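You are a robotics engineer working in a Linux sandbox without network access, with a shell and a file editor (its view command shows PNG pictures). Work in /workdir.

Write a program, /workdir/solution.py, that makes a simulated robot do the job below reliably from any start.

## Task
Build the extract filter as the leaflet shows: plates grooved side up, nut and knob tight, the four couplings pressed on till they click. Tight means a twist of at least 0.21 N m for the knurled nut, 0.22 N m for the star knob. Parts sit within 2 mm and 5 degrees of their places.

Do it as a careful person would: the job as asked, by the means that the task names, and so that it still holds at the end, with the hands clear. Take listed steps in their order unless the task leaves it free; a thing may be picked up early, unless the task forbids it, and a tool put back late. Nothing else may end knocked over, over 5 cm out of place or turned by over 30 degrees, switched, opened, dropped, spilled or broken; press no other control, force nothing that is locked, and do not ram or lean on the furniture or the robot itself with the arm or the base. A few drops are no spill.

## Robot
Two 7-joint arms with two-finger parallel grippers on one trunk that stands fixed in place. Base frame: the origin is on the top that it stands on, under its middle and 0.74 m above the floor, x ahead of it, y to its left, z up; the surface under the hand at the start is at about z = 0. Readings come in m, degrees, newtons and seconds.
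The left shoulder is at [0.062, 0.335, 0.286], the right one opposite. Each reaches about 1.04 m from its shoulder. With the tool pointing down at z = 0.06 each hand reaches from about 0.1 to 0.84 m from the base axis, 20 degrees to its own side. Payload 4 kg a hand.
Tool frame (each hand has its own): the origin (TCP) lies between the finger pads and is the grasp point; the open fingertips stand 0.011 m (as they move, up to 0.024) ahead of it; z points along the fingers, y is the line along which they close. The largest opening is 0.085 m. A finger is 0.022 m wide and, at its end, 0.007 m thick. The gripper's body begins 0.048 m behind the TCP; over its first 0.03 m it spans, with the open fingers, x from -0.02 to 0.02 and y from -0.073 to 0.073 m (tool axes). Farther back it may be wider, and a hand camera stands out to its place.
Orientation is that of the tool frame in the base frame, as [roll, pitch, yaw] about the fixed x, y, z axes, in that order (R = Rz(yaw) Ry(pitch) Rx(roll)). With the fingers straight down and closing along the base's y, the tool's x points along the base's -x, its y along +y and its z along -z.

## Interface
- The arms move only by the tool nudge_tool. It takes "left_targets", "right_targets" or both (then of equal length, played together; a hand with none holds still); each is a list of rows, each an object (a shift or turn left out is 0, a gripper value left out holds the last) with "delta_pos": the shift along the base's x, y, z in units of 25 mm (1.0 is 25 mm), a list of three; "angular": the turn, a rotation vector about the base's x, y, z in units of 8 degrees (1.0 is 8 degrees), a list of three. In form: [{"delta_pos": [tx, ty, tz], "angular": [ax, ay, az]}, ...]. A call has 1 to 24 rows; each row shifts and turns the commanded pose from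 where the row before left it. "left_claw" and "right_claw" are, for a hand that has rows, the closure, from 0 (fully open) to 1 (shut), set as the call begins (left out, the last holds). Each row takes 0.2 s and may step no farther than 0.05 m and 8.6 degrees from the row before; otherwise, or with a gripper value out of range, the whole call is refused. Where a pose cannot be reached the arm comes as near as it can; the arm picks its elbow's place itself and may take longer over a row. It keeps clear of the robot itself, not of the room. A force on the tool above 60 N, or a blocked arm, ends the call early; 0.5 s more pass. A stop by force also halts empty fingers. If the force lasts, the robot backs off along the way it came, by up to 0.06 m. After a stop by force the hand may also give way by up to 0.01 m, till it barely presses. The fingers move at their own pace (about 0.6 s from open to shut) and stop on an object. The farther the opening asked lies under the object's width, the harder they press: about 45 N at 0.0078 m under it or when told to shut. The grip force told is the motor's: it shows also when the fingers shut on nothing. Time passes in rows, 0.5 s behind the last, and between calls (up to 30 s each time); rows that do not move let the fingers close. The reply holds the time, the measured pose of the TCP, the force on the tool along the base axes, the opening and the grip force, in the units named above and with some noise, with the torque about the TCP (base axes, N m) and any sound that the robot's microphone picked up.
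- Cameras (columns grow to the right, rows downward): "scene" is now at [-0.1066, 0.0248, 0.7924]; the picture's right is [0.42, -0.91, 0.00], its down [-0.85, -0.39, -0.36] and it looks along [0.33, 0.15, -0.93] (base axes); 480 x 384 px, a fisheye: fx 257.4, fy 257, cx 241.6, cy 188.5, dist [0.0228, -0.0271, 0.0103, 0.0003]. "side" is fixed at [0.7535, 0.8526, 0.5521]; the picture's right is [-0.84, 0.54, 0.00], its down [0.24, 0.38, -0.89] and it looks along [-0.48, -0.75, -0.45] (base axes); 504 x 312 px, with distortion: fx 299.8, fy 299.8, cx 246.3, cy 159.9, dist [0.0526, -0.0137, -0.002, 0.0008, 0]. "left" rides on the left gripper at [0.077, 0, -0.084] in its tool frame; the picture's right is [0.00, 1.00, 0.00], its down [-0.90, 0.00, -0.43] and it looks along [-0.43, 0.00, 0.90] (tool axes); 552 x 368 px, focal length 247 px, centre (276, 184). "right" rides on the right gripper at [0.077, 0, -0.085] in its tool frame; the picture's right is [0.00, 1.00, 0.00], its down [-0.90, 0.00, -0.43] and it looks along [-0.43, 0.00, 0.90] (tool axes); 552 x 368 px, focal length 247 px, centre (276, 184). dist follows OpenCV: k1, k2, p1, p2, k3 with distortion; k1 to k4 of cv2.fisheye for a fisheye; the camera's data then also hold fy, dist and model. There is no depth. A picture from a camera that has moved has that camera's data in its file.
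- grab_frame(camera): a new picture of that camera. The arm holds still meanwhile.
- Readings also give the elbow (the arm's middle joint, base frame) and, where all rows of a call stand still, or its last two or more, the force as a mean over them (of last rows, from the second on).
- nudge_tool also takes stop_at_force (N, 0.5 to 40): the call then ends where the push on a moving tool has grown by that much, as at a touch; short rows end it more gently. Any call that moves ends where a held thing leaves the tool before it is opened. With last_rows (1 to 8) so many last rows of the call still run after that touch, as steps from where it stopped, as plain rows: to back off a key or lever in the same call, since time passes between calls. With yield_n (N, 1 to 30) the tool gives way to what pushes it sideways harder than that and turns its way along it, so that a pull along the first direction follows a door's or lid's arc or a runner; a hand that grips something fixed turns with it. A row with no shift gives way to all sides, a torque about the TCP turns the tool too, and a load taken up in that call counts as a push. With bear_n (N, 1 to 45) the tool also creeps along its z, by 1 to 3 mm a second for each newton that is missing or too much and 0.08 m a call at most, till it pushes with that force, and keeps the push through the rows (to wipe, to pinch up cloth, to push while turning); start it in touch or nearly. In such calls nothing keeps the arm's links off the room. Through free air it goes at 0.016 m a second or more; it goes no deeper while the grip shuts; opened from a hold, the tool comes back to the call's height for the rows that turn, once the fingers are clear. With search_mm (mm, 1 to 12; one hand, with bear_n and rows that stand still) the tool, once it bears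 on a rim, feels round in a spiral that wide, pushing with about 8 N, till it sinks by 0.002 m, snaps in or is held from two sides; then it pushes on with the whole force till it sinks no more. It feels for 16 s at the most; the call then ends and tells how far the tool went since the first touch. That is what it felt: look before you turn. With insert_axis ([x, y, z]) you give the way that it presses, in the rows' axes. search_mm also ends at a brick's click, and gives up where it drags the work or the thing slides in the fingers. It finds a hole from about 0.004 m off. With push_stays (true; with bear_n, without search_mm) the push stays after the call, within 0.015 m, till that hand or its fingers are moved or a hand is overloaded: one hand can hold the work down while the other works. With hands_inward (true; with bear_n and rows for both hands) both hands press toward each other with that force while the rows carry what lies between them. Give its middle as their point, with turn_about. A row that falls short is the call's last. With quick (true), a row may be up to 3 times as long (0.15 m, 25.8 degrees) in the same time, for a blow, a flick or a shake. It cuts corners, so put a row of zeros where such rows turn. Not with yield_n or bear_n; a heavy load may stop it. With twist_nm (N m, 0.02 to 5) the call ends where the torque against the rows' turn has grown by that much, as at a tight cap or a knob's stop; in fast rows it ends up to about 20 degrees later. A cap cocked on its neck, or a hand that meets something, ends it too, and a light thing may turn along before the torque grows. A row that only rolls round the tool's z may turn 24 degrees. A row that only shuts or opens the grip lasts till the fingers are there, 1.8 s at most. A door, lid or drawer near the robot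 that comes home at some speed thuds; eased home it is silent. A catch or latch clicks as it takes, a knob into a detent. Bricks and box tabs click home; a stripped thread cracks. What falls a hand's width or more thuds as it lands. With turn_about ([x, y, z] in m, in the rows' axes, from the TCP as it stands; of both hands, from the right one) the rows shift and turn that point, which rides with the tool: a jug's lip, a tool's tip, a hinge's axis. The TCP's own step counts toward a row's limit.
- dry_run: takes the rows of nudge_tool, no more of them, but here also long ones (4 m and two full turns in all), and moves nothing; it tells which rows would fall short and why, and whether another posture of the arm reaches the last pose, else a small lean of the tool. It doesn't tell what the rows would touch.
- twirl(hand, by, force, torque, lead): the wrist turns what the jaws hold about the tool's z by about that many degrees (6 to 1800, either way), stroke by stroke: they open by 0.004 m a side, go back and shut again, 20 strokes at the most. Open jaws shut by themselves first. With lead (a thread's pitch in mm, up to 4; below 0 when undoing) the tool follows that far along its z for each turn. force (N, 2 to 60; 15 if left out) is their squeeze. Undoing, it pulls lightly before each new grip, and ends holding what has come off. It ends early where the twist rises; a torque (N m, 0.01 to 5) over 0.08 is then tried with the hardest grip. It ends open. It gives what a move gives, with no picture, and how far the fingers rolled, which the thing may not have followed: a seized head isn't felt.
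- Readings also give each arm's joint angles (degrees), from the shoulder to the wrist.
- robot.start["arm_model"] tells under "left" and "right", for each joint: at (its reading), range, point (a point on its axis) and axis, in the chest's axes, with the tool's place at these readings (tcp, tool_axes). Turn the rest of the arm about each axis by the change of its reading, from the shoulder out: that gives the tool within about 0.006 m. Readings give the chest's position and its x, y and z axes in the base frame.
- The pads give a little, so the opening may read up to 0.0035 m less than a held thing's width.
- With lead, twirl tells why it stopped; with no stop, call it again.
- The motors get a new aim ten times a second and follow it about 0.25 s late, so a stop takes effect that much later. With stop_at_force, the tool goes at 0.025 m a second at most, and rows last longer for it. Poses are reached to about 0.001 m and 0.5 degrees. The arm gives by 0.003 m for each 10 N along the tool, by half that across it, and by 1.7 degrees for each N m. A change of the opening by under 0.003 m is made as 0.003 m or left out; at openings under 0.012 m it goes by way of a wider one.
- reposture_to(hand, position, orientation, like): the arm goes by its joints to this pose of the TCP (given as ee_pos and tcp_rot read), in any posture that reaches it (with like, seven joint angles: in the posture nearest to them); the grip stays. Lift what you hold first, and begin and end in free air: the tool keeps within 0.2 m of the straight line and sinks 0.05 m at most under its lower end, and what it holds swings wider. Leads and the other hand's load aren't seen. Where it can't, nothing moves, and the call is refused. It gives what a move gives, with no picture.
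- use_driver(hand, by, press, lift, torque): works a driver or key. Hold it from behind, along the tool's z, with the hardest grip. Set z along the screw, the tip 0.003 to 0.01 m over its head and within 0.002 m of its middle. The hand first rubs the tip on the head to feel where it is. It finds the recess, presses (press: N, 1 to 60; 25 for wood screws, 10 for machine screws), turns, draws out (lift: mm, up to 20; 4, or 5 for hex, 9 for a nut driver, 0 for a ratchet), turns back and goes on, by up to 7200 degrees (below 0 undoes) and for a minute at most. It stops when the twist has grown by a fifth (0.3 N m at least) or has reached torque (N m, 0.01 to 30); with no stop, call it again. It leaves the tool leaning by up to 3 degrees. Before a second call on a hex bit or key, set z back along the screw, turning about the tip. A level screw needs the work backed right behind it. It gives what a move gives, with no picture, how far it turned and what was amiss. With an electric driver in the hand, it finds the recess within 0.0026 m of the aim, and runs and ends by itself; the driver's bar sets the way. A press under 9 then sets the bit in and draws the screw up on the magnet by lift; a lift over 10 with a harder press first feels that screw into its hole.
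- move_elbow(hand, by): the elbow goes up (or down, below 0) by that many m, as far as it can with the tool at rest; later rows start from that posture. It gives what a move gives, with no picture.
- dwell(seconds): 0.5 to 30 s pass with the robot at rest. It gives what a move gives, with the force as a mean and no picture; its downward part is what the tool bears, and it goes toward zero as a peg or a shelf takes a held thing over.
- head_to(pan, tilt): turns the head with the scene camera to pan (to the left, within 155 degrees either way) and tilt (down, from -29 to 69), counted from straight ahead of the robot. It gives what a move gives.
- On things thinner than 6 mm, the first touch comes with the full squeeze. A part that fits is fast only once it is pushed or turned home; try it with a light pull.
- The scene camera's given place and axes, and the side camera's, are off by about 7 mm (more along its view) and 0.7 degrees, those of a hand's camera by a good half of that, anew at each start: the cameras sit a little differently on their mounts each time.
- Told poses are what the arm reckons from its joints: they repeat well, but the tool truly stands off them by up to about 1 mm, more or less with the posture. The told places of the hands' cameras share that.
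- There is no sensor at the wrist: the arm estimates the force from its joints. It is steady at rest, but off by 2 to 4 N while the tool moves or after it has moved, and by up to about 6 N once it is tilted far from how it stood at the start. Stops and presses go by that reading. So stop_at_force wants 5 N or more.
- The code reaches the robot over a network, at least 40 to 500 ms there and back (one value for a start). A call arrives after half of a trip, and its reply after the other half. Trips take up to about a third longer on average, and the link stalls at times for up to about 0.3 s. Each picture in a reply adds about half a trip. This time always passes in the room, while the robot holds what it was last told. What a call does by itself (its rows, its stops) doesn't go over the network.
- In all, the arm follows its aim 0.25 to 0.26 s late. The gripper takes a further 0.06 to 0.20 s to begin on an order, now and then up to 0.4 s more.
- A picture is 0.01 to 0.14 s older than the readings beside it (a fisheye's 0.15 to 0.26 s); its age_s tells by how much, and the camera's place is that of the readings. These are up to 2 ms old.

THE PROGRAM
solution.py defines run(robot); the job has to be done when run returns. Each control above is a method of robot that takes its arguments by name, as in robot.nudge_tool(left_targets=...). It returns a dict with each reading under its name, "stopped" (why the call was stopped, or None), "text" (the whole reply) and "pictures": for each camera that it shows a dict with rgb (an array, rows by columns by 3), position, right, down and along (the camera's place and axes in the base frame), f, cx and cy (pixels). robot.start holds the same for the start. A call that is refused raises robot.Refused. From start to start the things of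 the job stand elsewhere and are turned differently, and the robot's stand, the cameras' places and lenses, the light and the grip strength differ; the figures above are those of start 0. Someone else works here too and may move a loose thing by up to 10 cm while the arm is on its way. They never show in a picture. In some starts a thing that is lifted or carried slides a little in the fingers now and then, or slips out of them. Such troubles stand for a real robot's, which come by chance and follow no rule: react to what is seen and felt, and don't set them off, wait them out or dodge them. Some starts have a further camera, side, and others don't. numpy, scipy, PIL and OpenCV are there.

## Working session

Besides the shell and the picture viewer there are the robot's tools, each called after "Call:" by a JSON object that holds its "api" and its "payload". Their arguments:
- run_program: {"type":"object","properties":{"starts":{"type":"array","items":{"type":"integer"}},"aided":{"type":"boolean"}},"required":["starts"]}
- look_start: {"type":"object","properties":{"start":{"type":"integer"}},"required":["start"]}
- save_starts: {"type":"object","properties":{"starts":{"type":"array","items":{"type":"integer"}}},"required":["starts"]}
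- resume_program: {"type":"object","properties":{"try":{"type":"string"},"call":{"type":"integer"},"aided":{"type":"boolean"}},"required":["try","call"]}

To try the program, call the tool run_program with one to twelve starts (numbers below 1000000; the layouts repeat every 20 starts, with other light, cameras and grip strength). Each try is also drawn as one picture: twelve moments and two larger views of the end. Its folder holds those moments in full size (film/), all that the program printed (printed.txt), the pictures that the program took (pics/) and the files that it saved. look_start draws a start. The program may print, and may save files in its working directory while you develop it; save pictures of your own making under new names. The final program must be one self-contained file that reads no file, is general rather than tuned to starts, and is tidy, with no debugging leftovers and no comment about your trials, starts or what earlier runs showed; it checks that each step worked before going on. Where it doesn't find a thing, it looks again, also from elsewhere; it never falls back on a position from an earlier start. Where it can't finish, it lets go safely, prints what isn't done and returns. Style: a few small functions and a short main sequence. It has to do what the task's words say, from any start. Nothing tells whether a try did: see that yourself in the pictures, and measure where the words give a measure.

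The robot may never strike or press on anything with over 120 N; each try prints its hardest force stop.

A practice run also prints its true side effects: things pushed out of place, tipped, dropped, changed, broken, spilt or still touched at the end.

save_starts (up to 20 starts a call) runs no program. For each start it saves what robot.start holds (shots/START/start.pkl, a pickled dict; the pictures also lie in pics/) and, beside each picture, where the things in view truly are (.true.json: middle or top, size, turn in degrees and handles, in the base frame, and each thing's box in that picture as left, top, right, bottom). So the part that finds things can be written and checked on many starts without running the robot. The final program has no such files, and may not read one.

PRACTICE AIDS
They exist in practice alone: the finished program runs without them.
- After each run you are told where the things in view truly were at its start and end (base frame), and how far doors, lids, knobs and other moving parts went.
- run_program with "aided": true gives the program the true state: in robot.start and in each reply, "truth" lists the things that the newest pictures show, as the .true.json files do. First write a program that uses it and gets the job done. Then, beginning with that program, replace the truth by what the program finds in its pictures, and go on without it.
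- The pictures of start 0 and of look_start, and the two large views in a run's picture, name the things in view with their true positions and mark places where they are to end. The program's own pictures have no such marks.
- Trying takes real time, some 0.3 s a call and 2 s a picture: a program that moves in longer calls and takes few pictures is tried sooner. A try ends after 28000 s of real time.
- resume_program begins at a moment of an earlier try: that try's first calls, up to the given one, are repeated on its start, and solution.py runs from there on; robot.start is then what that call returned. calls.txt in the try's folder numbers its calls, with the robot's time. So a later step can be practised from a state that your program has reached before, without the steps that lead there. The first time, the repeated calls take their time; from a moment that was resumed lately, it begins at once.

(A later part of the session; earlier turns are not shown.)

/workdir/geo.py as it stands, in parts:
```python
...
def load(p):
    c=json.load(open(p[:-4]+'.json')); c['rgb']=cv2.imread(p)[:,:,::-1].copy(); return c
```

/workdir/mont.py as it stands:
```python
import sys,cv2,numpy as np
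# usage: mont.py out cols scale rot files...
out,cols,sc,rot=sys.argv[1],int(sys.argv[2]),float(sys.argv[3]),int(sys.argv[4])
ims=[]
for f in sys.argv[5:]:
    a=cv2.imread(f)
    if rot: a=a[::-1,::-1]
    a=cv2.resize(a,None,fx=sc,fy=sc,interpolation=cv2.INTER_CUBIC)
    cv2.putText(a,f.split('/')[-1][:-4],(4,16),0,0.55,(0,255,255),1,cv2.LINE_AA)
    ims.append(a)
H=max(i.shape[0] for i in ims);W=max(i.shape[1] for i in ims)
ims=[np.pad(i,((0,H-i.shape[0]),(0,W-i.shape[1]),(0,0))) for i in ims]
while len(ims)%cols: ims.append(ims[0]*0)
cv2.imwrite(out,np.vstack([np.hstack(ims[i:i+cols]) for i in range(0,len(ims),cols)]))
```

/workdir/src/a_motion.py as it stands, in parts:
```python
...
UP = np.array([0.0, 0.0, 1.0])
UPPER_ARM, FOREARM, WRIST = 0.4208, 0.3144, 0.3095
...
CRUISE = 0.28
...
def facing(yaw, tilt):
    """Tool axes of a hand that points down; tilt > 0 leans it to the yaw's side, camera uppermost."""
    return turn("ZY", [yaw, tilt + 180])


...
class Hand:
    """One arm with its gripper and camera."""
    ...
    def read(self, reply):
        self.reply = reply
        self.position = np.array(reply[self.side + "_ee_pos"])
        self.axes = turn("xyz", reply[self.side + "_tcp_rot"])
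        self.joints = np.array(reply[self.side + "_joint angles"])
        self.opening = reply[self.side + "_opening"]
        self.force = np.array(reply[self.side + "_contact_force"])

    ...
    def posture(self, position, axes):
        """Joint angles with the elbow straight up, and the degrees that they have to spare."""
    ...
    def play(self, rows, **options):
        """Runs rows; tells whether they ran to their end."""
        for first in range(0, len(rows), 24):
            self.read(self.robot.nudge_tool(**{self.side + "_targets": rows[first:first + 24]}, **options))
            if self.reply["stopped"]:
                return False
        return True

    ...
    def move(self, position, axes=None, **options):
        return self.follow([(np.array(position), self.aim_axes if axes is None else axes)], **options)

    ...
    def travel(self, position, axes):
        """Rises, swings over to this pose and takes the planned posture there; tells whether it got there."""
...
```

View /workdir/tmp/a.png

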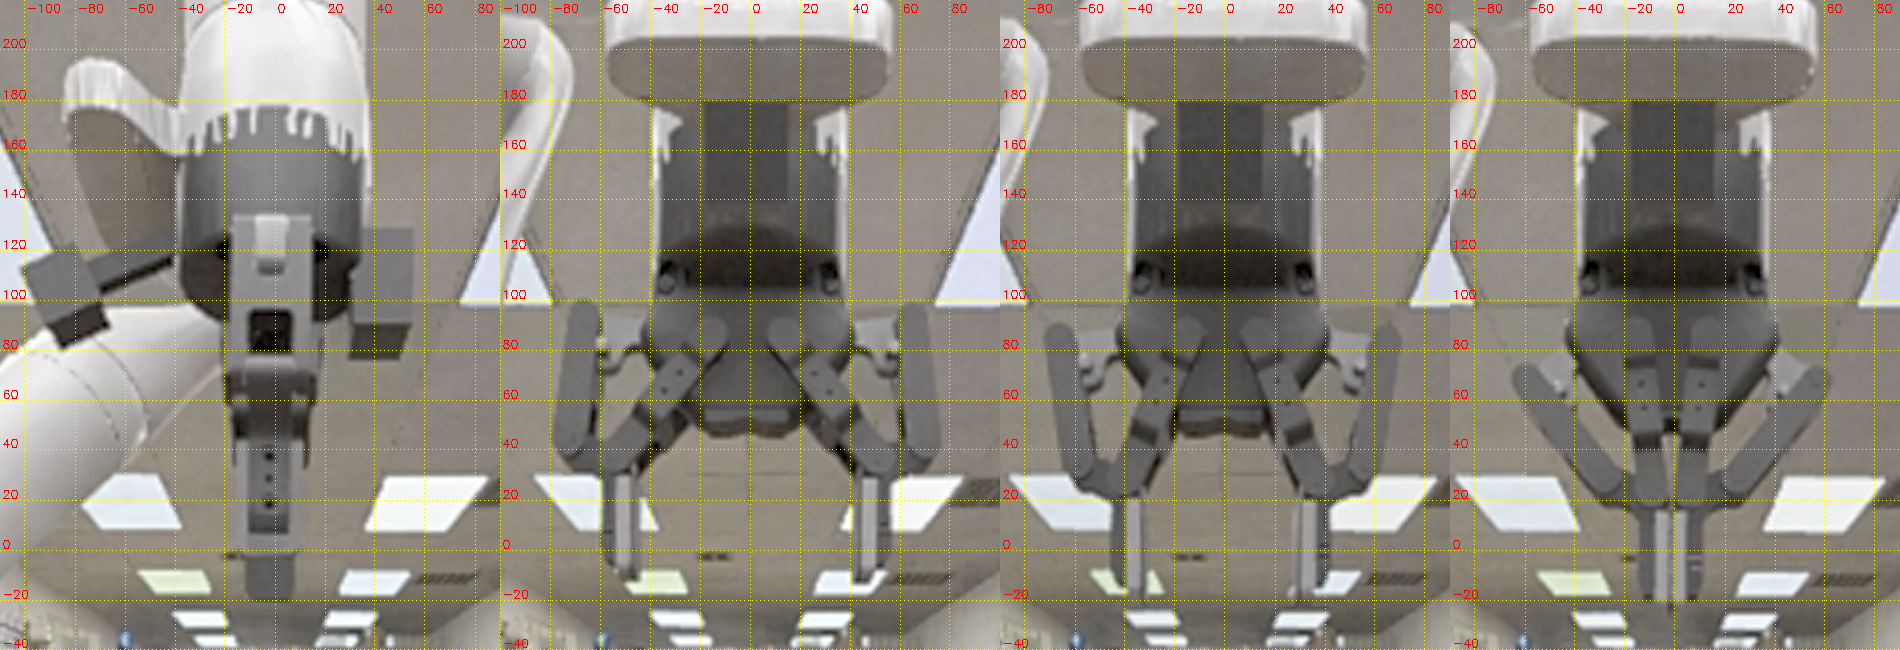

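```bash
cd /workdir
mkdir -p dev; cat > dev/plan0.py <<'E'

def tip_reach(opening):
    """How far the fingertips stand ahead of the TCP."""
    return np.sqrt(0.057**2 - (opening / 2 - 0.0055)**2) - 0.0324


def hand_spheres(opening):
    """Spheres (x, y, z, radius in the tool frame) that cover the gripper, its camera and the wrist."""
    y, z = opening / 2, tip_reach(opening)
    half = [(0.007, y + 0.004, z - 0.004, 0.0045), (-0.007, y + 0.004, z - 0.004, 0.0045),
            (0.005, y + 0.007, z - 0.015, 0.008), (-0.005, y + 0.007, z - 0.015, 0.008),
            (0, y + 0.006, z - 0.031, 0.012), (0, y + 0.014, z - 0.054, 0.018), (0, y / 2 + 0.036, -0.055, 0.016),
            (0, y / 4 + 0.048, -0.08, 0.015), (0, 0.015, -0.068, 0.022), (-0.042, 0.008, -0.098, 0.018),
            (-0.042, 0.008, -0.112, 0.016), (0.053, 0.028, -0.157, 0.021)]
    middle = [(0.082, 0, -0.097, 0.02), (0.055, 0, -0.108, 0.012), (0.053, 0, -0.157, 0.021), (0, 0, -0.11, 0.04),
              (0, 0, -0.15, 0.042), (0, 0, -0.19, 0.046), (0, 0, -0.23, 0.048), (0, 0, -0.27, 0.052), (0, 0, -WRIST, 0.06)]
    return np.array(half + [(a, -b, c, r) for a, b, c, r in half] + middle)


def clearance(posts, points, radii):
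    """Least distance between spheres and upright cylinders (x, y, radius, top)."""
    posts = np.array(posts)
    beside = np.linalg.norm(points[:, None, :2] - posts[:, :2], axis=2) - posts[:, 2]
    above = points[:, None, 2] - posts[:, 3]
    distance = np.where((beside > 0) & (above > 0), np.hypot(beside, above), np.maximum(beside, above))
    return (distance - radii[:, None]).min()


def rate(hand, posts, position, axes, opening):
    s = hand_spheres(opening)
    return clearance(posts, position + s[:, :3] @ axes.T, s[:, 3]), hand.posture(position, axes)[1]


def grip_pose(point, yaw, tilt, width):
    """TCP pose that puts the lowest corner of the fingertips at this point."""
    axes = facing(yaw, tilt)
    corner = np.array([-0.011 * np.clip(tilt / 15, -1, 1), 0, tip_reach(width)])
    return np.array(point) - axes @ corner, axes
E
cat > tmp/t1.py <<'E'
import pickle,sys
exec(open('src/a_motion.py').read()); exec(open('dev/plan0.py').read())
class R: start=pickle.load(open('shots/0/start.pkl','rb'))
H=[Hand(R,'left'),Hand(R,'right')]
import json,glob
np.set_printoptions(suppress=True,precision=3,linewidth=200)
lay={}
for l in open('tmp/truth.txt'):
    if l.startswith('--'): k=int(l.split()[1]); lay[k]=[]
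    else:
        n=l[:l.index('[')].strip(); a=l[l.index('['):]; p=eval(a[:a.index(']')+1]); a=a[a.index(']')+1:]; s=eval(a[:a.index(']')+1]); lay[k].append((n,p,s))
fixed=[(0,0,.05,1),(.06,.33,.05,.36),(.06,-.33,.05,.36)]
for k in range(20):
    out=[]
    for i,(n,p,s) in enumerate(lay[k]):
        if s[0]!=.058: continue
        posts=fixed+[(q[0],q[1],t[0]/2,q[2]+t[2]/2) for j,(m,q,t) in enumerate(lay[k]) if j!=i]
        best=[]
        for tilt in (50,35):
          b=[]
          for h in H:
            c=0
            for yaw in range(-180,180,10):
                pos,ax=grip_pose([p[0],p[1],p[2]-s[2]/2+.002],yaw,tilt,.058)
                cl,sp=rate(h,posts,pos,ax,.072)
                c+=cl>.005 and sp>3
            b.append(c)
          best.append(b)
        if max(best[0])<3: out.append((n,p[:2],best))
    print(k,out)
for h in H:
  for y in (-.15,0,.13):
    for z in (.04,.2):
      print(h.side,y,z,[yaw for yaw in range(-180,180,10) if (lambda c:c[0]>.005 and c[1]>3)(rate(h,fixed,*grip_pose([.285,y,z],yaw,50,.058),.07))])
E
python3 tmp/t1.py
```

```text
0 []
1 []
2 []
3 []
4 []
5 []
6 []
7 [('outlet plate', [0.184, -0.502], [[np.int64(2), np.int64(2)], [np.int64(4), np.int64(0)]])]
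8 []
9 []
10 []
11 []
12 []
13 []
14 [('outlet plate', [0.26, -0.328], [[np.int64(0), np.int64(1)], [np.int64(0), np.int64(0)]])]
15 []
16 []
17 []
18 []
19 []
left -0.15 0.04 [-180, -170, -10, 0, 10, 20, 30, 40, 50, 60, 70, 170]
left -0.15 0.2 [-180, -170, -160, 0, 10, 20, 30, 40, 50, 60, 70, 80, 90, 100, 110, 120, 130, 170]
left 0 0.04 [-150, -140, -130, -120, -110, -100, -90, -80, -30, -20, -10, 0, 10, 20, 30, 40, 50, 60]
left 0 0.2 [-150, -140, -130, -120, -110, -100, -90, -20, -10, 0, 10, 20, 30, 40, 50, 60, 70, 80, 90]
left 0.13 0.04 [-130, -120, -110, -100, -90, -80, 0, 10, 20, 30, 40, 50]
left 0.13 0.2 [-130, -120, -110, -100, -90, -80, -70, -10, 0, 10, 20, 30, 40, 50, 60, 70, 80, 90]
right -0.15 0.04 [-50, -40, -30, -20, -10, 80, 90, 100, 110, 120]
right -0.15 0.2 [-90, -80, -70, -60, -50, -40, -30, -20, -10, 0, 10, 70, 80, 90, 100, 110, 120, 130, 170]
right 0 0.04 [-60, -50, -40, -30, -20, -10, 0, 10, 20, 30, 80, 90, 100, 110, 120, 130, 140, 150]
right 0 0.2 [-90, -80, -70, -60, -50, -40, -30, -20, -10, 0, 10, 20, 90, 100, 110, 120, 130, 140, 150]
right 0.13 0.04 [-180, -70, -60, -50, -40, -30, -20, -10, 0, 10, 110, 160, 170]
right 0.13 0.2 [-180, -130, -110, -100, -90, -80, -70, -60, -50, -40, -30, -20, -10, 0, 150, 160, 170]
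```

```bash
cd /workdir; ls dev src; cat > dev/exp1.py <<'E'
np.set_printoptions(suppress=True, linewidth=200, precision=4)
ROD=np.array([0.2893,0.1102])
FIXED=[(0,0,.05,1),(.06,.33,.05,.36),(.06,-.33,.05,.36),(.532,-.192,.037,.135),(.2893,.1102,.006,.179)]
def say(h,tag):
    r=h.reply; print(tag,round(r['time_s'],1),h.position,h.force,r[h.side+'_torque'],h.opening,r[h.side+'_finger_force'],r['stopped'])
def claw(h,w,rows=1):
    h.play([{'delta_pos':[0,0,0]}]*rows,**{h.side+'_claw':float(np.clip(1-w/.085,0,1))})
def best(h,p,tilt,w,posts,extra=(0,)):
    c=[]
    for yaw in range(-180,180,10):
        rs=[rate(h,posts,*grip_pose(np.array(p)+[0,0,e],yaw,tilt,w),w+.012) for e in extra]
        c.append((min(min(a*1000,b) for a,b in rs),yaw))
    return max(c)
def disc(robot,h,p,z0,stack,squeeze):
    s,yaw=best(h,[*p,z0],50,.058,FIXED,(0,.12)); print('pick',s,yaw)
    pos,ax=grip_pose([*p,z0],yaw,50,.058)
    h.travel(np.r_[pos[:2],CRUISE],ax); claw(h,.074)
    h.move(pos+.06*UP); robot.grab_frame(camera=h.side)
    h.move(pos+.012*UP); say(h,'near')
    h.move(pos,stop_at_force=6); say(h,'down'); robot.grab_frame(camera=h.side)
    claw(h,.058-squeeze); say(h,'grip'); robot.grab_frame(camera=h.side)
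    h.move(pos+.06*UP); say(h,'up'); robot.grab_frame(camera=h.side)
    s,yaw=best(h,[*ROD,stack+.002],50,.058,FIXED[:-1],(0,.16)); print('put',s,yaw)
    pos,ax=grip_pose([*ROD,.19],yaw,50,.058)
    h.travel(np.r_[pos[:2],CRUISE],ax); h.move(pos); say(h,'over'); robot.grab_frame(camera=h.side)
    for z in (.16,.135,.11,.08,stack+.003):
        ok=h.move(pos+(z-.19)*UP,stop_at_force=8); say(h,'z%.3f'%z); robot.grab_frame(camera=h.side)
        if not ok: print(h.reply['text']); return False
    claw(h,.072); say(h,'open'); robot.grab_frame(camera=h.side)
    h.move(pos+.03*UP); robot.grab_frame(camera=h.side)
    return True
def run(robot):
    L, R = Hand(robot,'left'), Hand(robot,'right')
    L.travel(np.array([.36,.52,.38]),facing(90,12))
    if not disc(robot,R,[.262,-.102],.002,.036,.01): return
    R.travel(np.array([.36,-.52,.38]),facing(-90,12))
    disc(robot,L,[.293,.347],.014,.046,.003)
E
cat src/a_motion.py dev/plan0.py dev/exp1.py > solution.py
```

```text
dev:
plan0.py
survey.py

src:
a_motion.py
```

Call:
{"api": "run_program", "payload": {"starts": [0]}}

```text
start 0: the program ran to its end; ended at 100 s after 69 calls; force stops 0; side effects: none; picture: runs/008_start0/film.png
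truly, at the start (base frame, m): outlet plate middle [0.262, -0.102, 0.005], turned 9.0 degrees; filter pad middle [0.226, 0.486, 0.019], turned -95.0 degrees; inlet plate middle [0.018, -0.226, 0.005], turned 73.0 degrees; filter pad middle [0.218, 0.398, 0.019], turned -95.0 degrees; outlet plate middle [0.409, -0.135, 0.005], turned 78.0 degrees; filter pad middle [0.21, 0.31, 0.019], turned -95.0 degrees; inlet plate middle [0.127, 0.208, 0.005], turned 64.0 degrees; filter pad middle [0.302, 0.434, 0.019], turned -95.0 degrees; outlet plate middle [0.112, -0.044, 0.005], turned -75.0 degrees; filter pad middle [0.293, 0.347, 0.019], turned -95.0 degrees; pressure disc middle [0.266, -0.245, 0.005], turned 150.0 degrees; filter bell middle [0.532, -0.192, 0.068], turned 133.0 degrees; sealing washer middle [0.461, -0.298, 0.004], turned -111.0 degrees; knurled nut middle [0.167, 0.062, 0.007], turned 64.0 degrees; star knob middle [0.394, -0.389, 0.013], turned -110.0 degrees; inlet tail middle [0.411, 0.437, 0.011], turned -135.0 degrees
truly, at the end (base frame, m): outlet plate middle [0.289, 0.11, 0.041], turned -123.0 degrees; filter pad middle [0.226, 0.486, 0.019], turned -95.0 degrees; inlet plate middle [0.018, -0.226, 0.005], turned 73.0 degrees; filter pad middle [0.218, 0.398, 0.019], turned -95.0 degrees; outlet plate middle [0.409, -0.135, 0.005], turned 78.0 degrees; filter pad middle [0.21, 0.31, 0.019], turned -95.0 degrees; inlet plate middle [0.127, 0.208, 0.005], turned 64.0 degrees; filter pad middle [0.302, 0.434, 0.019], turned -95.0 degrees; outlet plate middle [0.112, -0.044, 0.005], turned -75.0 degrees; filter pad middle [0.289, 0.11, 0.048], turned 46.0 degrees; pressure disc middle [0.266, -0.245, 0.005], turned 150.0 degrees; filter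 bell middle [0.532, -0.192, 0.068], turned 133.0 degrees; sealing washer middle [0.461, -0.298, 0.004], turned -111.0 degrees; knurled nut middle [0.167, 0.062, 0.007], turned 64.0 degrees; star knob middle [0.394, -0.389, 0.013], turned -110.0 degrees; inlet tail middle [0.411, 0.437, 0.011], turned -135.0 degrees
pick 4.119244192726157 110
near 18.6 [ 0.2593 -0.0944  0.0323] [ 1.8 -2.4 -1.1] [0.31, 0.25, -0.34] 0.0745 0.0 None
down 19.6 [ 0.2592 -0.0946  0.0213] [ 2.2 -1.8 -1.2] [0.29, 0.28, -0.33] 0.074 0.1 None
grip 21.3 [ 0.259  -0.0944  0.0217] [ 1.1 -0.6  1.5] [0.25, 0.29, -0.24] 0.0567 44.4 None
up 22.3 [ 0.2595 -0.094   0.0813] [ 1.2 -1.7 -1.4] [0.36, 0.12, -0.29] 0.0567 43.7 None
put 15.39032681522788 -20
over 37.4 [0.2967 0.1071 0.2114] [-1.3  0.7  1.1] [-0.23, -0.21, -0.22] 0.0567 44.0 None
z0.160 39.2 [0.2968 0.1075 0.1808] [-0.4  1.   2.2] [-0.28, -0.18, 0.09] 0.0567 43.9 None
z0.135 40.8 [0.2963 0.1077 0.1556] [-1.3  0.4  1.9] [-0.25, -0.22, -0.11] 0.0567 44.3 None
z0.110 42.4 [0.2976 0.1068 0.1306] [ 0.6 -0.3  1.7] [-0.22, -0.34, -0.09] 0.0567 44.1 None
z0.080 44.3 [0.2976 0.107  0.1014] [ 2.3 -0.3  2.5] [-0.2, 0.0, -0.11] 0.0567 44.0 None
z0.039 46.5 [0.2976 0.1072 0.0602] [ 2.6 -0.9  2.5] [-0.29, -0.02, -0.14] 0.0567 44.2 None
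open 47.5 [0.2963 0.1074 0.06  ] [-0.2 -0.2  0.7] [-0.12, -0.06, -0.03] 0.0724 0.1 None
pick 3.601907933567773 -110
near 73.2 [0.291  0.3394 0.046 ] [-0.4  1.4  0.6] [-0.29, -0.19, 0.11] 0.0745 0.1 None
down 74.3 [0.2908 0.3398 0.0353] [-1.2 -0.6  0.1] [0.04, -0.34, 0.02] 0.0745 0.2 None
grip 75.5 [0.2907 0.3399 0.0353] [-0.9 -0.5  0.2] [0.02, -0.32, 0.03] 0.0559 2.7 None
up 76.5 [0.2903 0.3401 0.0949] [-1.9  0.3  0.2] [-0.09, -0.47, -0.16] 0.0559 2.7 None
put 6.073580028516574 30
over 88.6 [0.2956 0.1148 0.2103] [0.5 0.4 0.6] [-0.07, -0.2, -0.13] 0.0559 2.1 None
z0.160 90.4 [0.2956 0.1149 0.1804] [-0.3 -0.5  2. ] [0.08, -0.29, -0.08] 0.0559 2.3 None
z0.135 92.0 [0.296  0.1147 0.1553] [-0.8 -1.7  1.3] [0.01, -0.42, -0.25] 0.0559 2.9 None
z0.110 93.7 [0.296  0.1138 0.1304] [-2.7 -1.4  2.6] [-0.13, -0.31, -0.05] 0.0559 2.6 None
z0.080 95.5 [0.296  0.1143 0.1003] [-1.1 -1.5  1.7] [0.08, -0.3, -0.01] 0.0559 2.5 None
z0.049 97.4 [0.2961 0.1142 0.0698] [-0.4  0.2  0.7] [-0.1, -0.14, 0.16] 0.0559 2.4 None
open 98.6 [0.2961 0.1142 0.0697] [-0.5  0.7  0.8] [-0.1, -0.13, 0.18] 0.0721 0.2 None
```

```bash
cd /workdir; f=(runs/008_start0/pics/0[0-9][1-9]_right.png runs/008_start0/pics/0[1-9]0_right.png); r=($(ls runs/008_start0/pics/*_right.png | tail -n +2)); l=($(ls runs/008_start0/pics/*_left.png | tail -n +2)); echo ${#r[@]} ${#l[@]}; python3 mont.py tmp/a.png 3 1 0 ${r[0]} ${r[1]} ${r[3]} ${r[4]} ${r[6]} ${r[10]} ${l[0]} ${l[1]} ${l[3]} ${l[4]} ${l[7]} ${l[11]}; cat runs/008_start0/calls.txt | cut -c1-110 | sed -n '1,20p'
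```

```text
12 12
1 4.9 s nudge_tool
2 10.3 s nudge_tool
3 14.8 s nudge_tool
4 15.8 s nudge_tool
5 17.5 s nudge_tool
6 17.6 s grab_frame
7 18.6 s nudge_tool
8 19.6 s nudge_tool
9 19.6 s grab_frame
10 21.3 s nudge_tool
11 21.4 s grab_frame
12 22.3 s nudge_tool
13 22.4 s grab_frame
14 24.0 s nudge_tool
15 29.3 s nudge_tool
16 32.9 s nudge_tool
17 35.7 s reposture_to
18 36.4 s nudge_tool
19 37.4 s nudge_tool
20 37.4 s grab_frame
```

View /workdir/tmp/a.png

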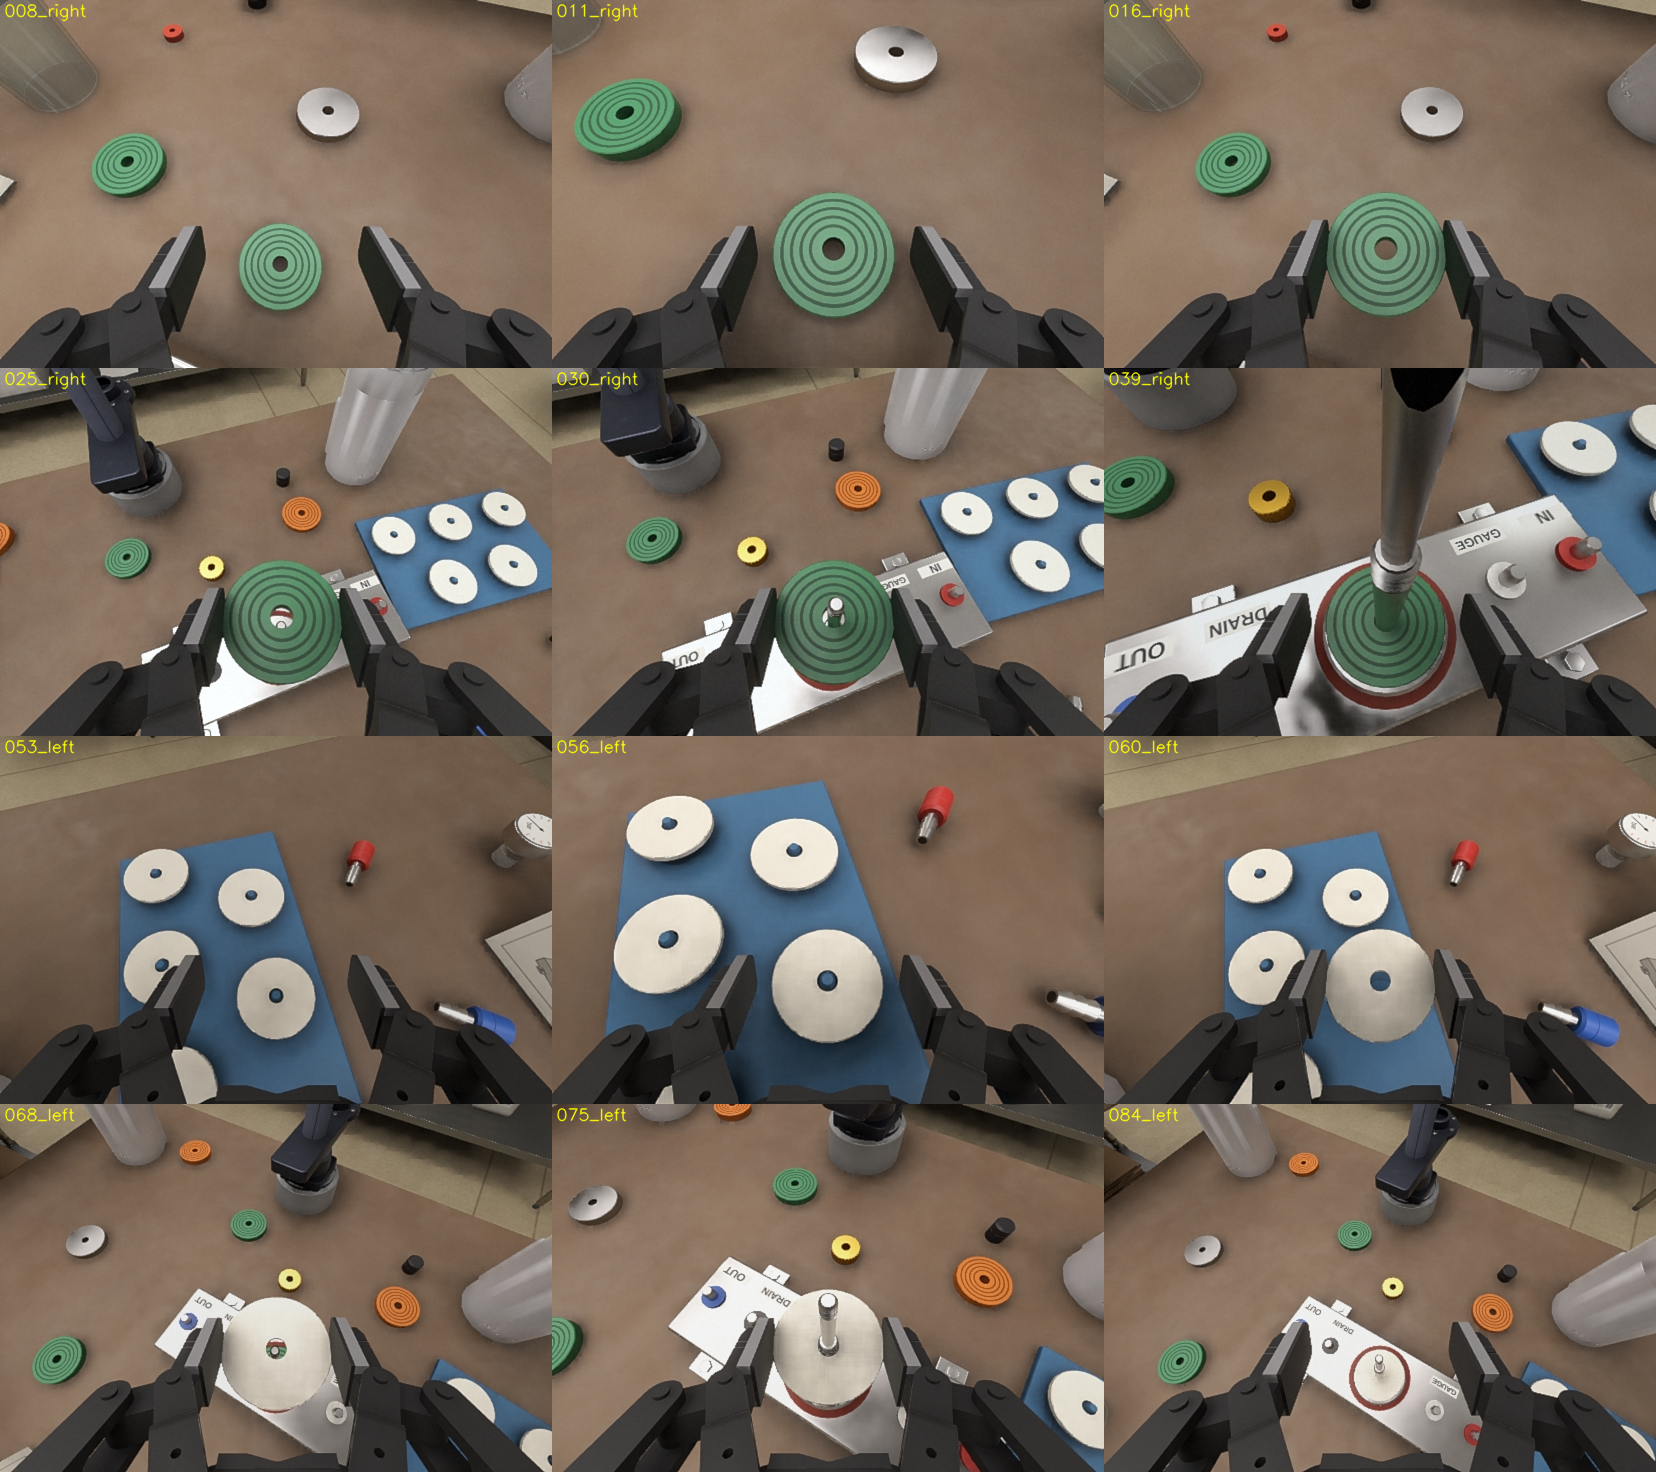

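```bash
cd /workdir; cat runs/008_start0/pics/016_right.json; echo; cat runs/008_start0/pics/060_left.json; echo; for s in 0 1 2 3 4 5; do python3 -c "
import json
for h in ('left','right'):
    c=json.load(open('runs/007_start$s/pics/000_%s.json'%h)); print(h,{k:c[k] for k in c if k not in ('position','right','down','along')},end=' ')
print()"; done; python3 - <<'E'
import cv2
for f in ('016_right','060_left'): print(cv2.imread('/workdir/runs/008_start0/pics/%s.png'%f).shape)
import pickle,numpy as np
from scipy.spatial.transform import Rotation as R
for s in range(8):
    st=pickle.load(open('/workdir/shots/%d/start.pkl'%s,'rb'))
    for h in ('left','right'):
        c=st['pictures'][h]; A=R.from_euler('xyz',st[h+'_tcp_rot'],degrees=True).as_matrix()
        print(s,h,((np.array(c['position'])-st[h+'_ee_pos'])@A).round(4),(np.array(c['along'])@A).round(3),c['f'],c['rgb'].shape)
E
```

```text
{"position": [0.2535, -0.0798, 0.194], "right": [-0.9407, -0.3392, -0.0003], "down": [-0.3084, 0.8555, -0.416], "along": [0.1413, -0.3913, -0.9093], "f": 246.8, "cx": 276.0, "cy": 184.0, "age_s": 0.045}
{"position": [0.2856, 0.3268, 0.2075], "right": [0.9393, -0.343, -0.0017], "down": [-0.3137, -0.857, -0.4089], "along": [0.1387, 0.3846, -0.9126], "f": 246.8, "cx": 276.0, "cy": 184.0, "age_s": 0.046}
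left {'f': 246.8, 'cx': 276.0, 'cy': 184.0, 'age_s': 0.017} right {'f': 246.8, 'cx': 276.0, 'cy': 184.0, 'age_s': 0.044} 
left {'f': 246.8, 'cx': 276.0, 'cy': 184.0, 'age_s': 0.076} right {'f': 246.8, 'cx': 276.0, 'cy': 184.0, 'age_s': 0.076} 
left {'f': 246.8, 'cx': 276.0, 'cy': 184.0, 'age_s': 0.023} right {'f': 246.8, 'cx': 276.0, 'cy': 184.0, 'age_s': 0.036} 
left {'f': 246.8, 'cx': 276.0, 'cy': 184.0, 'age_s': 0.03} right {'f': 246.8, 'cx': 276.0, 'cy': 184.0, 'age_s': 0.037} 
left {'f': 246.8, 'cx': 276.0, 'cy': 184.0, 'age_s': 0.092} right {'f': 246.8, 'cx': 276.0, 'cy': 184.0, 'age_s': 0.094} 
left {'f': 246.8, 'cx': 276.0, 'cy': 184.0, 'age_s': 0.039} right {'f': 246.8, 'cx': 276.0, 'cy': 184.0, 'age_s': 0.025} 
(368, 552, 3)
(368, 552, 3)
0 left [ 0.0763  0.0006 -0.0843] [-0.43  -0.001  0.903] 246.8 (368, 552, 3)
0 right [ 0.0774  0.0004 -0.084 ] [-0.429 -0.001  0.903] 246.8 (368, 552, 3)
1 left [ 0.0766  0.0007 -0.0843] [-0.431 -0.     0.902] 246.8 (368, 552, 3)
1 right [ 0.0775 -0.0002 -0.0839] [-0.431 -0.     0.902] 246.8 (368, 552, 3)
2 left [ 0.0767 -0.0005 -0.0845] [-0.43   0.001  0.903] 246.8 (368, 552, 3)
2 right [ 0.0764  0.0009 -0.0844] [-0.43  -0.     0.903] 246.8 (368, 552, 3)
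3 left [ 0.0761  0.0006 -0.0842] [-0.429 -0.002  0.904] 246.8 (368, 552, 3)
3 right [ 0.0776  0.0004 -0.0842] [-0.43  -0.002  0.903] 246.8 (368, 552, 3)
4 left [ 0.0764 -0.0008 -0.0845] [-0.432 -0.     0.902] 246.8 (368, 552, 3)
4 right [ 0.0765  0.0007 -0.0843] [-0.432 -0.     0.902] 246.8 (368, 552, 3)
5 left [ 0.0771 -0.0005 -0.0839] [-0.431  0.     0.903] 246.8 (368, 552, 3)
5 right [ 0.0764 -0.     -0.0842] [-0.43   0.     0.903] 246.8 (368, 552, 3)
6 left [ 0.0762 -0.0001 -0.084 ] [-0.43  -0.     0.903] 246.8 (368, 552, 3)
6 right [ 0.0771  0.0007 -0.084 ] [-0.43   0.001  0.903] 246.8 (368, 552, 3)
7 left [ 0.0774  0.0003 -0.0843] [-0.43   0.     0.903] 246.8 (368, 552, 3)
7 right [ 0.0766 -0.0008 -0.0841] [-0.43   0.001  0.903] 246.8 (368, 552, 3)
```

```bash
cd /workdir
cat > dev/exp2.py <<'E'
np.set_printoptions(suppress=True, linewidth=200, precision=4)
ROD=np.array([0.2893,0.1102])
FIXED=[(0,0,.05,1),(.06,.33,.05,.36),(.06,-.33,.05,.36),(.532,-.192,.037,.135),(.2893,.1102,.006,.179),(.289,.03,.06,.03),(.289,.19,.06,.03)]
def say(h,tag):
    r=h.reply; print(tag,round(r['time_s'],1),h.position,h.force,r[h.side+'_torque'],h.opening,r[h.side+'_finger_force'],r['stopped'])
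def claw(h,w,rows=1):
    h.play([{'delta_pos':[0,0,0]}]*rows,**{h.side+'_claw':float(np.clip(1-w/.085,0,1))})
def best(h,p,tilt,w,posts,extra=(0,)):
    c=[]
    for yaw in range(-180,180,10):
        rs=[rate(h,posts,*grip_pose(np.array(p)+[0,0,e],yaw,tilt,w),w+.012) for e in extra]
        c.append((min(min(a*2000,b) for a,b in rs),yaw))
    return max(c)
def park(h): h.travel(np.array([.36,.52*h.mirror,.38]),facing(90*h.mirror,12))
def disc(robot,H,p,z0,stack,squeeze,last):
    h=max(H,key=lambda h:min(15,best(h,[*p,z0],50,.058,FIXED,(0,.12))[0])+(h is last)*3)
    if h is not last: park(last)
    s,yaw=best(h,[*p,z0],50,.058,FIXED,(0,.12))
    pos,ax=grip_pose([*p,z0],yaw,50,.058)
    a=h.travel(np.r_[pos[:2],CRUISE],ax); claw(h,.074)
    b=h.move(pos+.012*UP)
    c=h.move(pos,stop_at_force=6)
    claw(h,.058-squeeze)
    h.move(pos+.06*UP); print(h.side,round(s),yaw,a,b,c,h.opening,h.reply[h.side+'_finger_force'],end=' ')
    s,yaw=best(h,[*ROD,stack+.002],50,.058,FIXED[:4],(0,.16))
    pos,ax=grip_pose([*ROD,.19],yaw,50,.058)
    h.travel(np.r_[pos[:2],CRUISE],ax); h.move(pos)
    ok=h.move(pos+(stack+.003-.19)*UP,stop_at_force=8); say(h,'put')
    if not ok: robot.grab_frame(camera=h.side); raise SystemExit
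    claw(h,.072)
    return h
def run(robot):
    H=L, R = Hand(robot,'left'), Hand(robot,'right')
    plates=[(.262,-.102),(.127,.208),(.409,-.135),(.018,-.226),(.112,-.044),(.266,-.245)]
    pads=[(.293,.347),(.302,.434),(.21,.31),(.218,.398),(.226,.486)]
    park(R); last=L; z=.036
    for i,p in enumerate(plates):
        last=disc(robot,H,p,.002,z,.01,last); z+=.01
        if i<5: last=disc(robot,H,pads[i],.014,z,.005,last); z+=.004
    last.move(last.aim+.05*UP); robot.grab_frame(camera=last.side)
E
cat src/a_motion.py dev/plan0.py dev/exp2.py > solution.py
```

```text
(no output)
```

Call:
{"api": "run_program", "payload": {"starts": [0]}}

```text
start 0: the program ran to its end; ended at 37 s after 17 calls; force stops 0; side effects: df plate0 is still touched; picture: runs/009_start0/film.png
truly, at the start (base frame, m): outlet plate middle [0.262, -0.102, 0.005], turned 9.0 degrees; filter pad middle [0.226, 0.486, 0.019], turned -95.0 degrees; inlet plate middle [0.018, -0.226, 0.005], turned 73.0 degrees; filter pad middle [0.218, 0.398, 0.019], turned -95.0 degrees; outlet plate middle [0.409, -0.135, 0.005], turned 78.0 degrees; filter pad middle [0.21, 0.31, 0.019], turned -95.0 degrees; inlet plate middle [0.127, 0.208, 0.005], turned 64.0 degrees; filter pad middle [0.302, 0.434, 0.019], turned -95.0 degrees; outlet plate middle [0.112, -0.044, 0.005], turned -75.0 degrees; filter pad middle [0.293, 0.347, 0.019], turned -95.0 degrees; pressure disc middle [0.266, -0.245, 0.005], turned 150.0 degrees; filter bell middle [0.532, -0.192, 0.068], turned 133.0 degrees; sealing washer middle [0.461, -0.298, 0.004], turned -111.0 degrees; knurled nut middle [0.167, 0.062, 0.007], turned 64.0 degrees; star knob middle [0.394, -0.389, 0.013],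 turned -110.0 degrees; inlet tail middle [0.411, 0.437, 0.011], turned -135.0 degrees
truly, at the end (base frame, m): outlet plate middle [0.29, 0.112, 0.132], turned -110.0 degrees; filter pad middle [0.226, 0.486, 0.019], turned -95.0 degrees; inlet plate middle [0.018, -0.226, 0.005], turned 73.0 degrees; filter pad middle [0.218, 0.398, 0.019], turned -95.0 degrees; outlet plate middle [0.409, -0.135, 0.005], turned 78.0 degrees; filter pad middle [0.21, 0.31, 0.019], turned -95.0 degrees; inlet plate middle [0.127, 0.208, 0.005], turned 64.0 degrees; filter pad middle [0.302, 0.434, 0.019], turned -95.0 degrees; outlet plate middle [0.112, -0.044, 0.005], turned -75.0 degrees; filter pad middle [0.293, 0.347, 0.019], turned -95.0 degrees; pressure disc middle [0.266, -0.245, 0.005], turned 150.0 degrees; filter bell middle [0.532, -0.192, 0.068], turned 133.0 degrees; sealing washer middle [0.461, -0.298, 0.004], turned -111.0 degrees; knurled nut middle [0.167, 0.062, 0.007], turned 64.0 degrees; star knob middle [0.394, -0.389, 0.013], turned -110.0 degrees; inlet tail middle [0.411, 0.437, 0.011], turned -135.0 degrees
left 13 10 True True True 0.0581 37.6 put 36.7 [0.2864 0.1028 0.15  ] [-2.1 -1.8 -0.3] [0.04, -0.4, -0.09] 0.0581 37.3 stopped in row 2 (left hand): the force on the tool changed by as much as was asked; the commanded pose now lies on the row's line, as far along as the tool got
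```

```bash
cd /workdir; python3 - <<'E'
s=open('dev/exp2.py').read()
s=s.replace("""    if not ok: robot.grab_frame(camera=h.side); raise SystemExit
""","""    if not ok:
        robot.grab_frame(camera=h.side)
        h.play([{'delta_pos':[0,0,0]}]*2,bear_n=8,search_mm=3,insert_axis=[0,0,-1]); say(h,'search'); print(h.reply['text'][:400])
        h.aim,h.aim_axes=h.position,h.axes
        ok=h.move(np.r_[h.aim[:2],pos[2]+stack+.003-.19],stop_at_force=8); say(h,'put2')
        if not ok: raise SystemExit
    robot.grab_frame(camera=h.side)
""").replace(".014,z,.005",".014,z,.005+.001*i")
open('dev/exp2.py','w').write(s)
E
cat src/a_motion.py dev/plan0.py dev/exp2.py > solution.py
```

```text
(no output)
```

Call:
{"api": "run_program", "payload": {"starts": [0]}}

```text
start 0: the program ran to its end; ended at 439 s after 200 calls; force stops 0; side effects: none; picture: runs/010_start0/film.png
truly, at the start (base frame, m): outlet plate middle [0.262, -0.102, 0.005], turned 9.0 degrees; filter pad middle [0.226, 0.486, 0.019], turned -95.0 degrees; inlet plate middle [0.018, -0.226, 0.005], turned 73.0 degrees; filter pad middle [0.218, 0.398, 0.019], turned -95.0 degrees; outlet plate middle [0.409, -0.135, 0.005], turned 78.0 degrees; filter pad middle [0.21, 0.31, 0.019], turned -95.0 degrees; inlet plate middle [0.127, 0.208, 0.005], turned 64.0 degrees; filter pad middle [0.302, 0.434, 0.019], turned -95.0 degrees; outlet plate middle [0.112, -0.044, 0.005], turned -75.0 degrees; filter pad middle [0.293, 0.347, 0.019], turned -95.0 degrees; pressure disc middle [0.266, -0.245, 0.005], turned 150.0 degrees; filter bell middle [0.532, -0.192, 0.068], turned 133.0 degrees; sealing washer middle [0.461, -0.298, 0.004], turned -111.0 degrees; knurled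 nut middle [0.167, 0.062, 0.007], turned 64.0 degrees; star knob middle [0.394, -0.389, 0.013], turned -110.0 degrees; inlet tail middle [0.411, 0.437, 0.011], turned -135.0 degrees
truly, at the end (base frame, m): outlet plate middle [0.29, 0.11, 0.041], turned -110.0 degrees; filter pad middle [0.29, 0.109, 0.093], turned -67.0 degrees; inlet plate middle [0.018, -0.226, 0.005], turned 73.0 degrees; filter pad middle [0.29, 0.11, 0.079], turned -75.0 degrees; outlet plate middle [0.29, 0.11, 0.069], turned -110.0 degrees; filter pad middle [0.29, 0.11, 0.075], turned -95.0 degrees; inlet plate middle [0.29, 0.11, 0.055], turned -148.0 degrees; filter pad middle [0.29, 0.11, 0.062], turned -58.0 degrees; outlet plate middle [0.29, 0.11, 0.086], turned 173.0 degrees; filter pad middle [0.29, 0.11, 0.048], turned -75.0 degrees; pressure disc middle [0.29, 0.111, 0.1], turned 174.0 degrees; filter bell middle [0.532, -0.192, 0.068], turned 133.0 degrees; sealing washer middle [0.461, -0.298, 0.004], turned -111.0 degrees; knurled nut middle [0.167, 0.062, 0.007], turned 64.0 degrees; star knob middle [0.394, -0.389, 0.013], turned -110.0 degrees; inlet tail middle [0.411, 0.437, 0.011], turned -135.0 degrees
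ies on the row's line, as far along as the tool got
search 170.1 [0.2973 0.1071 0.0787] [-1.1  0.3  2.6] [-0.23, -0.17, -0.01] 0.0575 22.5 stopped in row 2 (right hand): it sank and bears again, or is held from two sides; the commanded pose is now the measured one
time_s: 170.1
left_ee_pos: [0.3602, 0.52, 0.38]
left_tcp_rot: [-180.0, -12.3, -90.0]
left_contact_force: [-0.8, -1.0, 1.1]
left_mean force: [-0.68, -0.98, 1.22]
left_torque: [0.19, -0.22, 0.04]
left_opening: 0.0729
left_finger_force: 0.2
left_joint angles: [-45.0, 11.2, -5.6, 81.8, -8.4, 94.9, 129.4]
left_elbow: [0.1141, 0.391, 0.6989]
right_ee_pos: [0.2973, 0.1071, 0.0787]
right_tcp_rot: [179.6, 
put2 171.6 [0.2977 0.1065 0.0847] [-1.4  0.8  0.9] [-0.06, -0.2, -0.29] 0.0575 22.5 None
left 20 -140 True True True 0.0572 36.7 put 214.1 [0.2949 0.1131 0.0877] [-4.9 -1.5  2.3] [-0.11, -0.37, 0.08] 0.0572 36.7 None
right 26 -20 True True True 0.0559 22.0 put 244.2 [0.2977 0.1063 0.1328] [0.1 1.9 1.1] [-0.17, 0.02, -0.09] 0.0559 21.7 stopped in row 3 (right hand): the force on the tool changed by as much as was asked; the commanded pose now lies on the row's line, as far along as the tool got
search 248.5 [0.2984 0.1067 0.0949] [0.1 0.5 2.8] [-0.07, 0.05, 0.07] 0.0559 21.7 stopped in row 2 (right hand): it sank and bears again, or is held from two sides; the commanded pose is now the measured one
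time_s: 248.5
left_ee_pos: [0.3602, 0.5196, 0.3804]
left_tcp_rot: [180.0, -11.8, -89.9]
left_contact_force: [0.5, -0.1, 1.9]
left_mean force: [0.3, 0.0, 1.78]
left_torque: [0.1, -0.04, -0.08]
left_opening: 0.0721
left_finger_force: 0.0
left_joint angles: [-21.6, 10.8, 23.6, 82.8, -12.7, 95.6, 134.7]
left_elbow: [0.1331, 0.365, 0.699]
right_ee_pos: [0.2984, 0.1067, 0.0949]
right_tcp_rot: [179.1, -5
put2 249.3 [0.2983 0.1064 0.0978] [-0.1  1.   0.2] [-0.07, 0.03, -0.11] 0.0559 21.7 None
left 18 -170 False False False 0.0481 0.1 put 283.4 [0.2852 0.1027 0.1019] [-0.8  1.4  0.4] [-0.21, -0.4, -0.12] 0.0481 0.0 None
right 29 -50 True True True 0.0559 26.7 put 320.6 [0.2958 0.1063 0.1102] [-0.2  1.   2. ] [-0.43, -0.14, -0.05] 0.0559 26.0 None
left 8 -10 True True True 0.0575 37.8 put 365.4 [0.2851 0.1017 0.1159] [-3.5 -2.1  1.2] [-0.18, -0.41, -0.05] 0.0575 38.1 None
right 28 -60 True True True 0.0575 44.6 put 402.2 [0.2957 0.1066 0.1234] [0.1 0.1 1.1] [-0.35, 0.05, -0.07] 0.0575 44.5 None
left 22 20 True True True 0.0567 44.5 put 436.7 [0.2956 0.115  0.1301] [ 0.4 -0.3 -0.4] [-0.08, -0.33, -0.18] 0.0567 44.9 None
```

```bash
cd /workdir; grep -v '^\(left_\|right_\|time_s\)' runs/010_start0/printed.txt | cut -c1-170 | head -14; tail -3 runs/010_start0/calls.txt;  python3 mont.py tmp/a.png 4 0.8 0 $(ls runs/010_start0/pics/*_{left,right}.png | sort | tail -n +3 | head -16)
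```

```text
left 13 10 True True True 0.0581 37.6 put 36.6 [0.2861 0.103  0.15  ] [-1.7 -0.8  0.7] [0.04, -0.47, 0.1] 0.0581 37.6 stopped in row 2 (left hand): the force on the tool 
search 46.4 [0.2863 0.1008 0.0702] [-2.  -0.8  0.5] [-0.02, -0.47, -0.03] 0.0581 37.6 None
put2 47.4 [0.2861 0.1009 0.06  ] [-1.1 -1.   0.5] [-0.05, -0.39, -0.12] 0.0581 37.6 None
right 28 -40 True True True 0.0575 17.8 put 87.3 [0.2963 0.1074 0.0705] [-0.4 -0.6  2.5] [-0.16, -0.29, -0.09] 0.0575 17.4 None
right 15 -170 False True True 0.0575 37.5 put 127.7 [0.2967 0.1076 0.15  ] [ 0.1 -0.1  1.7] [-0.2, 0.04, -0.04] 0.0572 37.2 stopped in row 3 (right hand): the force on th
search 137.9 [0.2985 0.1066 0.0736] [-0.5  0.6  2.4] [-0.25, -0.17, 0.0] 0.0572 37.0 stopped in row 2 (right hand): it sank and bears again, or is held from two sides; th
put2 138.6 [0.2985 0.1066 0.0736] [-0.7  0.9  2.1] [-0.25, -0.16, 0.02] 0.0572 37.5 None
right 31 -60 True True True 0.0575 22.0 put 162.8 [0.2959 0.109  0.1456] [-0.4  0.2  1.8] [-0.14, -0.05, -0.08] 0.0575 22.2 stopped in row 2 (right hand): the force on th
search 170.1 [0.2973 0.1071 0.0787] [-1.1  0.3  2.6] [-0.23, -0.17, -0.01] 0.0575 22.5 stopped in row 2 (right hand): it sank and bears again, or is held from two sides; 
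put2 171.6 [0.2977 0.1065 0.0847] [-1.4  0.8  0.9] [-0.06, -0.2, -0.29] 0.0575 22.5 None
left 20 -140 True True True 0.0572 36.7 put 214.1 [0.2949 0.1131 0.0877] [-4.9 -1.5  2.3] [-0.11, -0.37, 0.08] 0.0572 36.7 None
right 26 -20 True True True 0.0559 22.0 put 244.2 [0.2977 0.1063 0.1328] [0.1 1.9 1.1] [-0.17, 0.02, -0.09] 0.0559 21.7 stopped in row 3 (right hand): the force on the to
search 248.5 [0.2984 0.1067 0.0949] [0.1 0.5 2.8] [-0.07, 0.05, 0.07] 0.0559 21.7 stopped in row 2 (right hand): it sank and bears again, or is held from two sides; the c
put2 249.3 [0.2983 0.1064 0.0978] [-0.1  1.   0.2] [-0.07, 0.03, -0.11] 0.0559 21.7 None
196 437.9 s nudge_tool
197 438.9 s nudge_tool
198 438.9 s grab_frame
```

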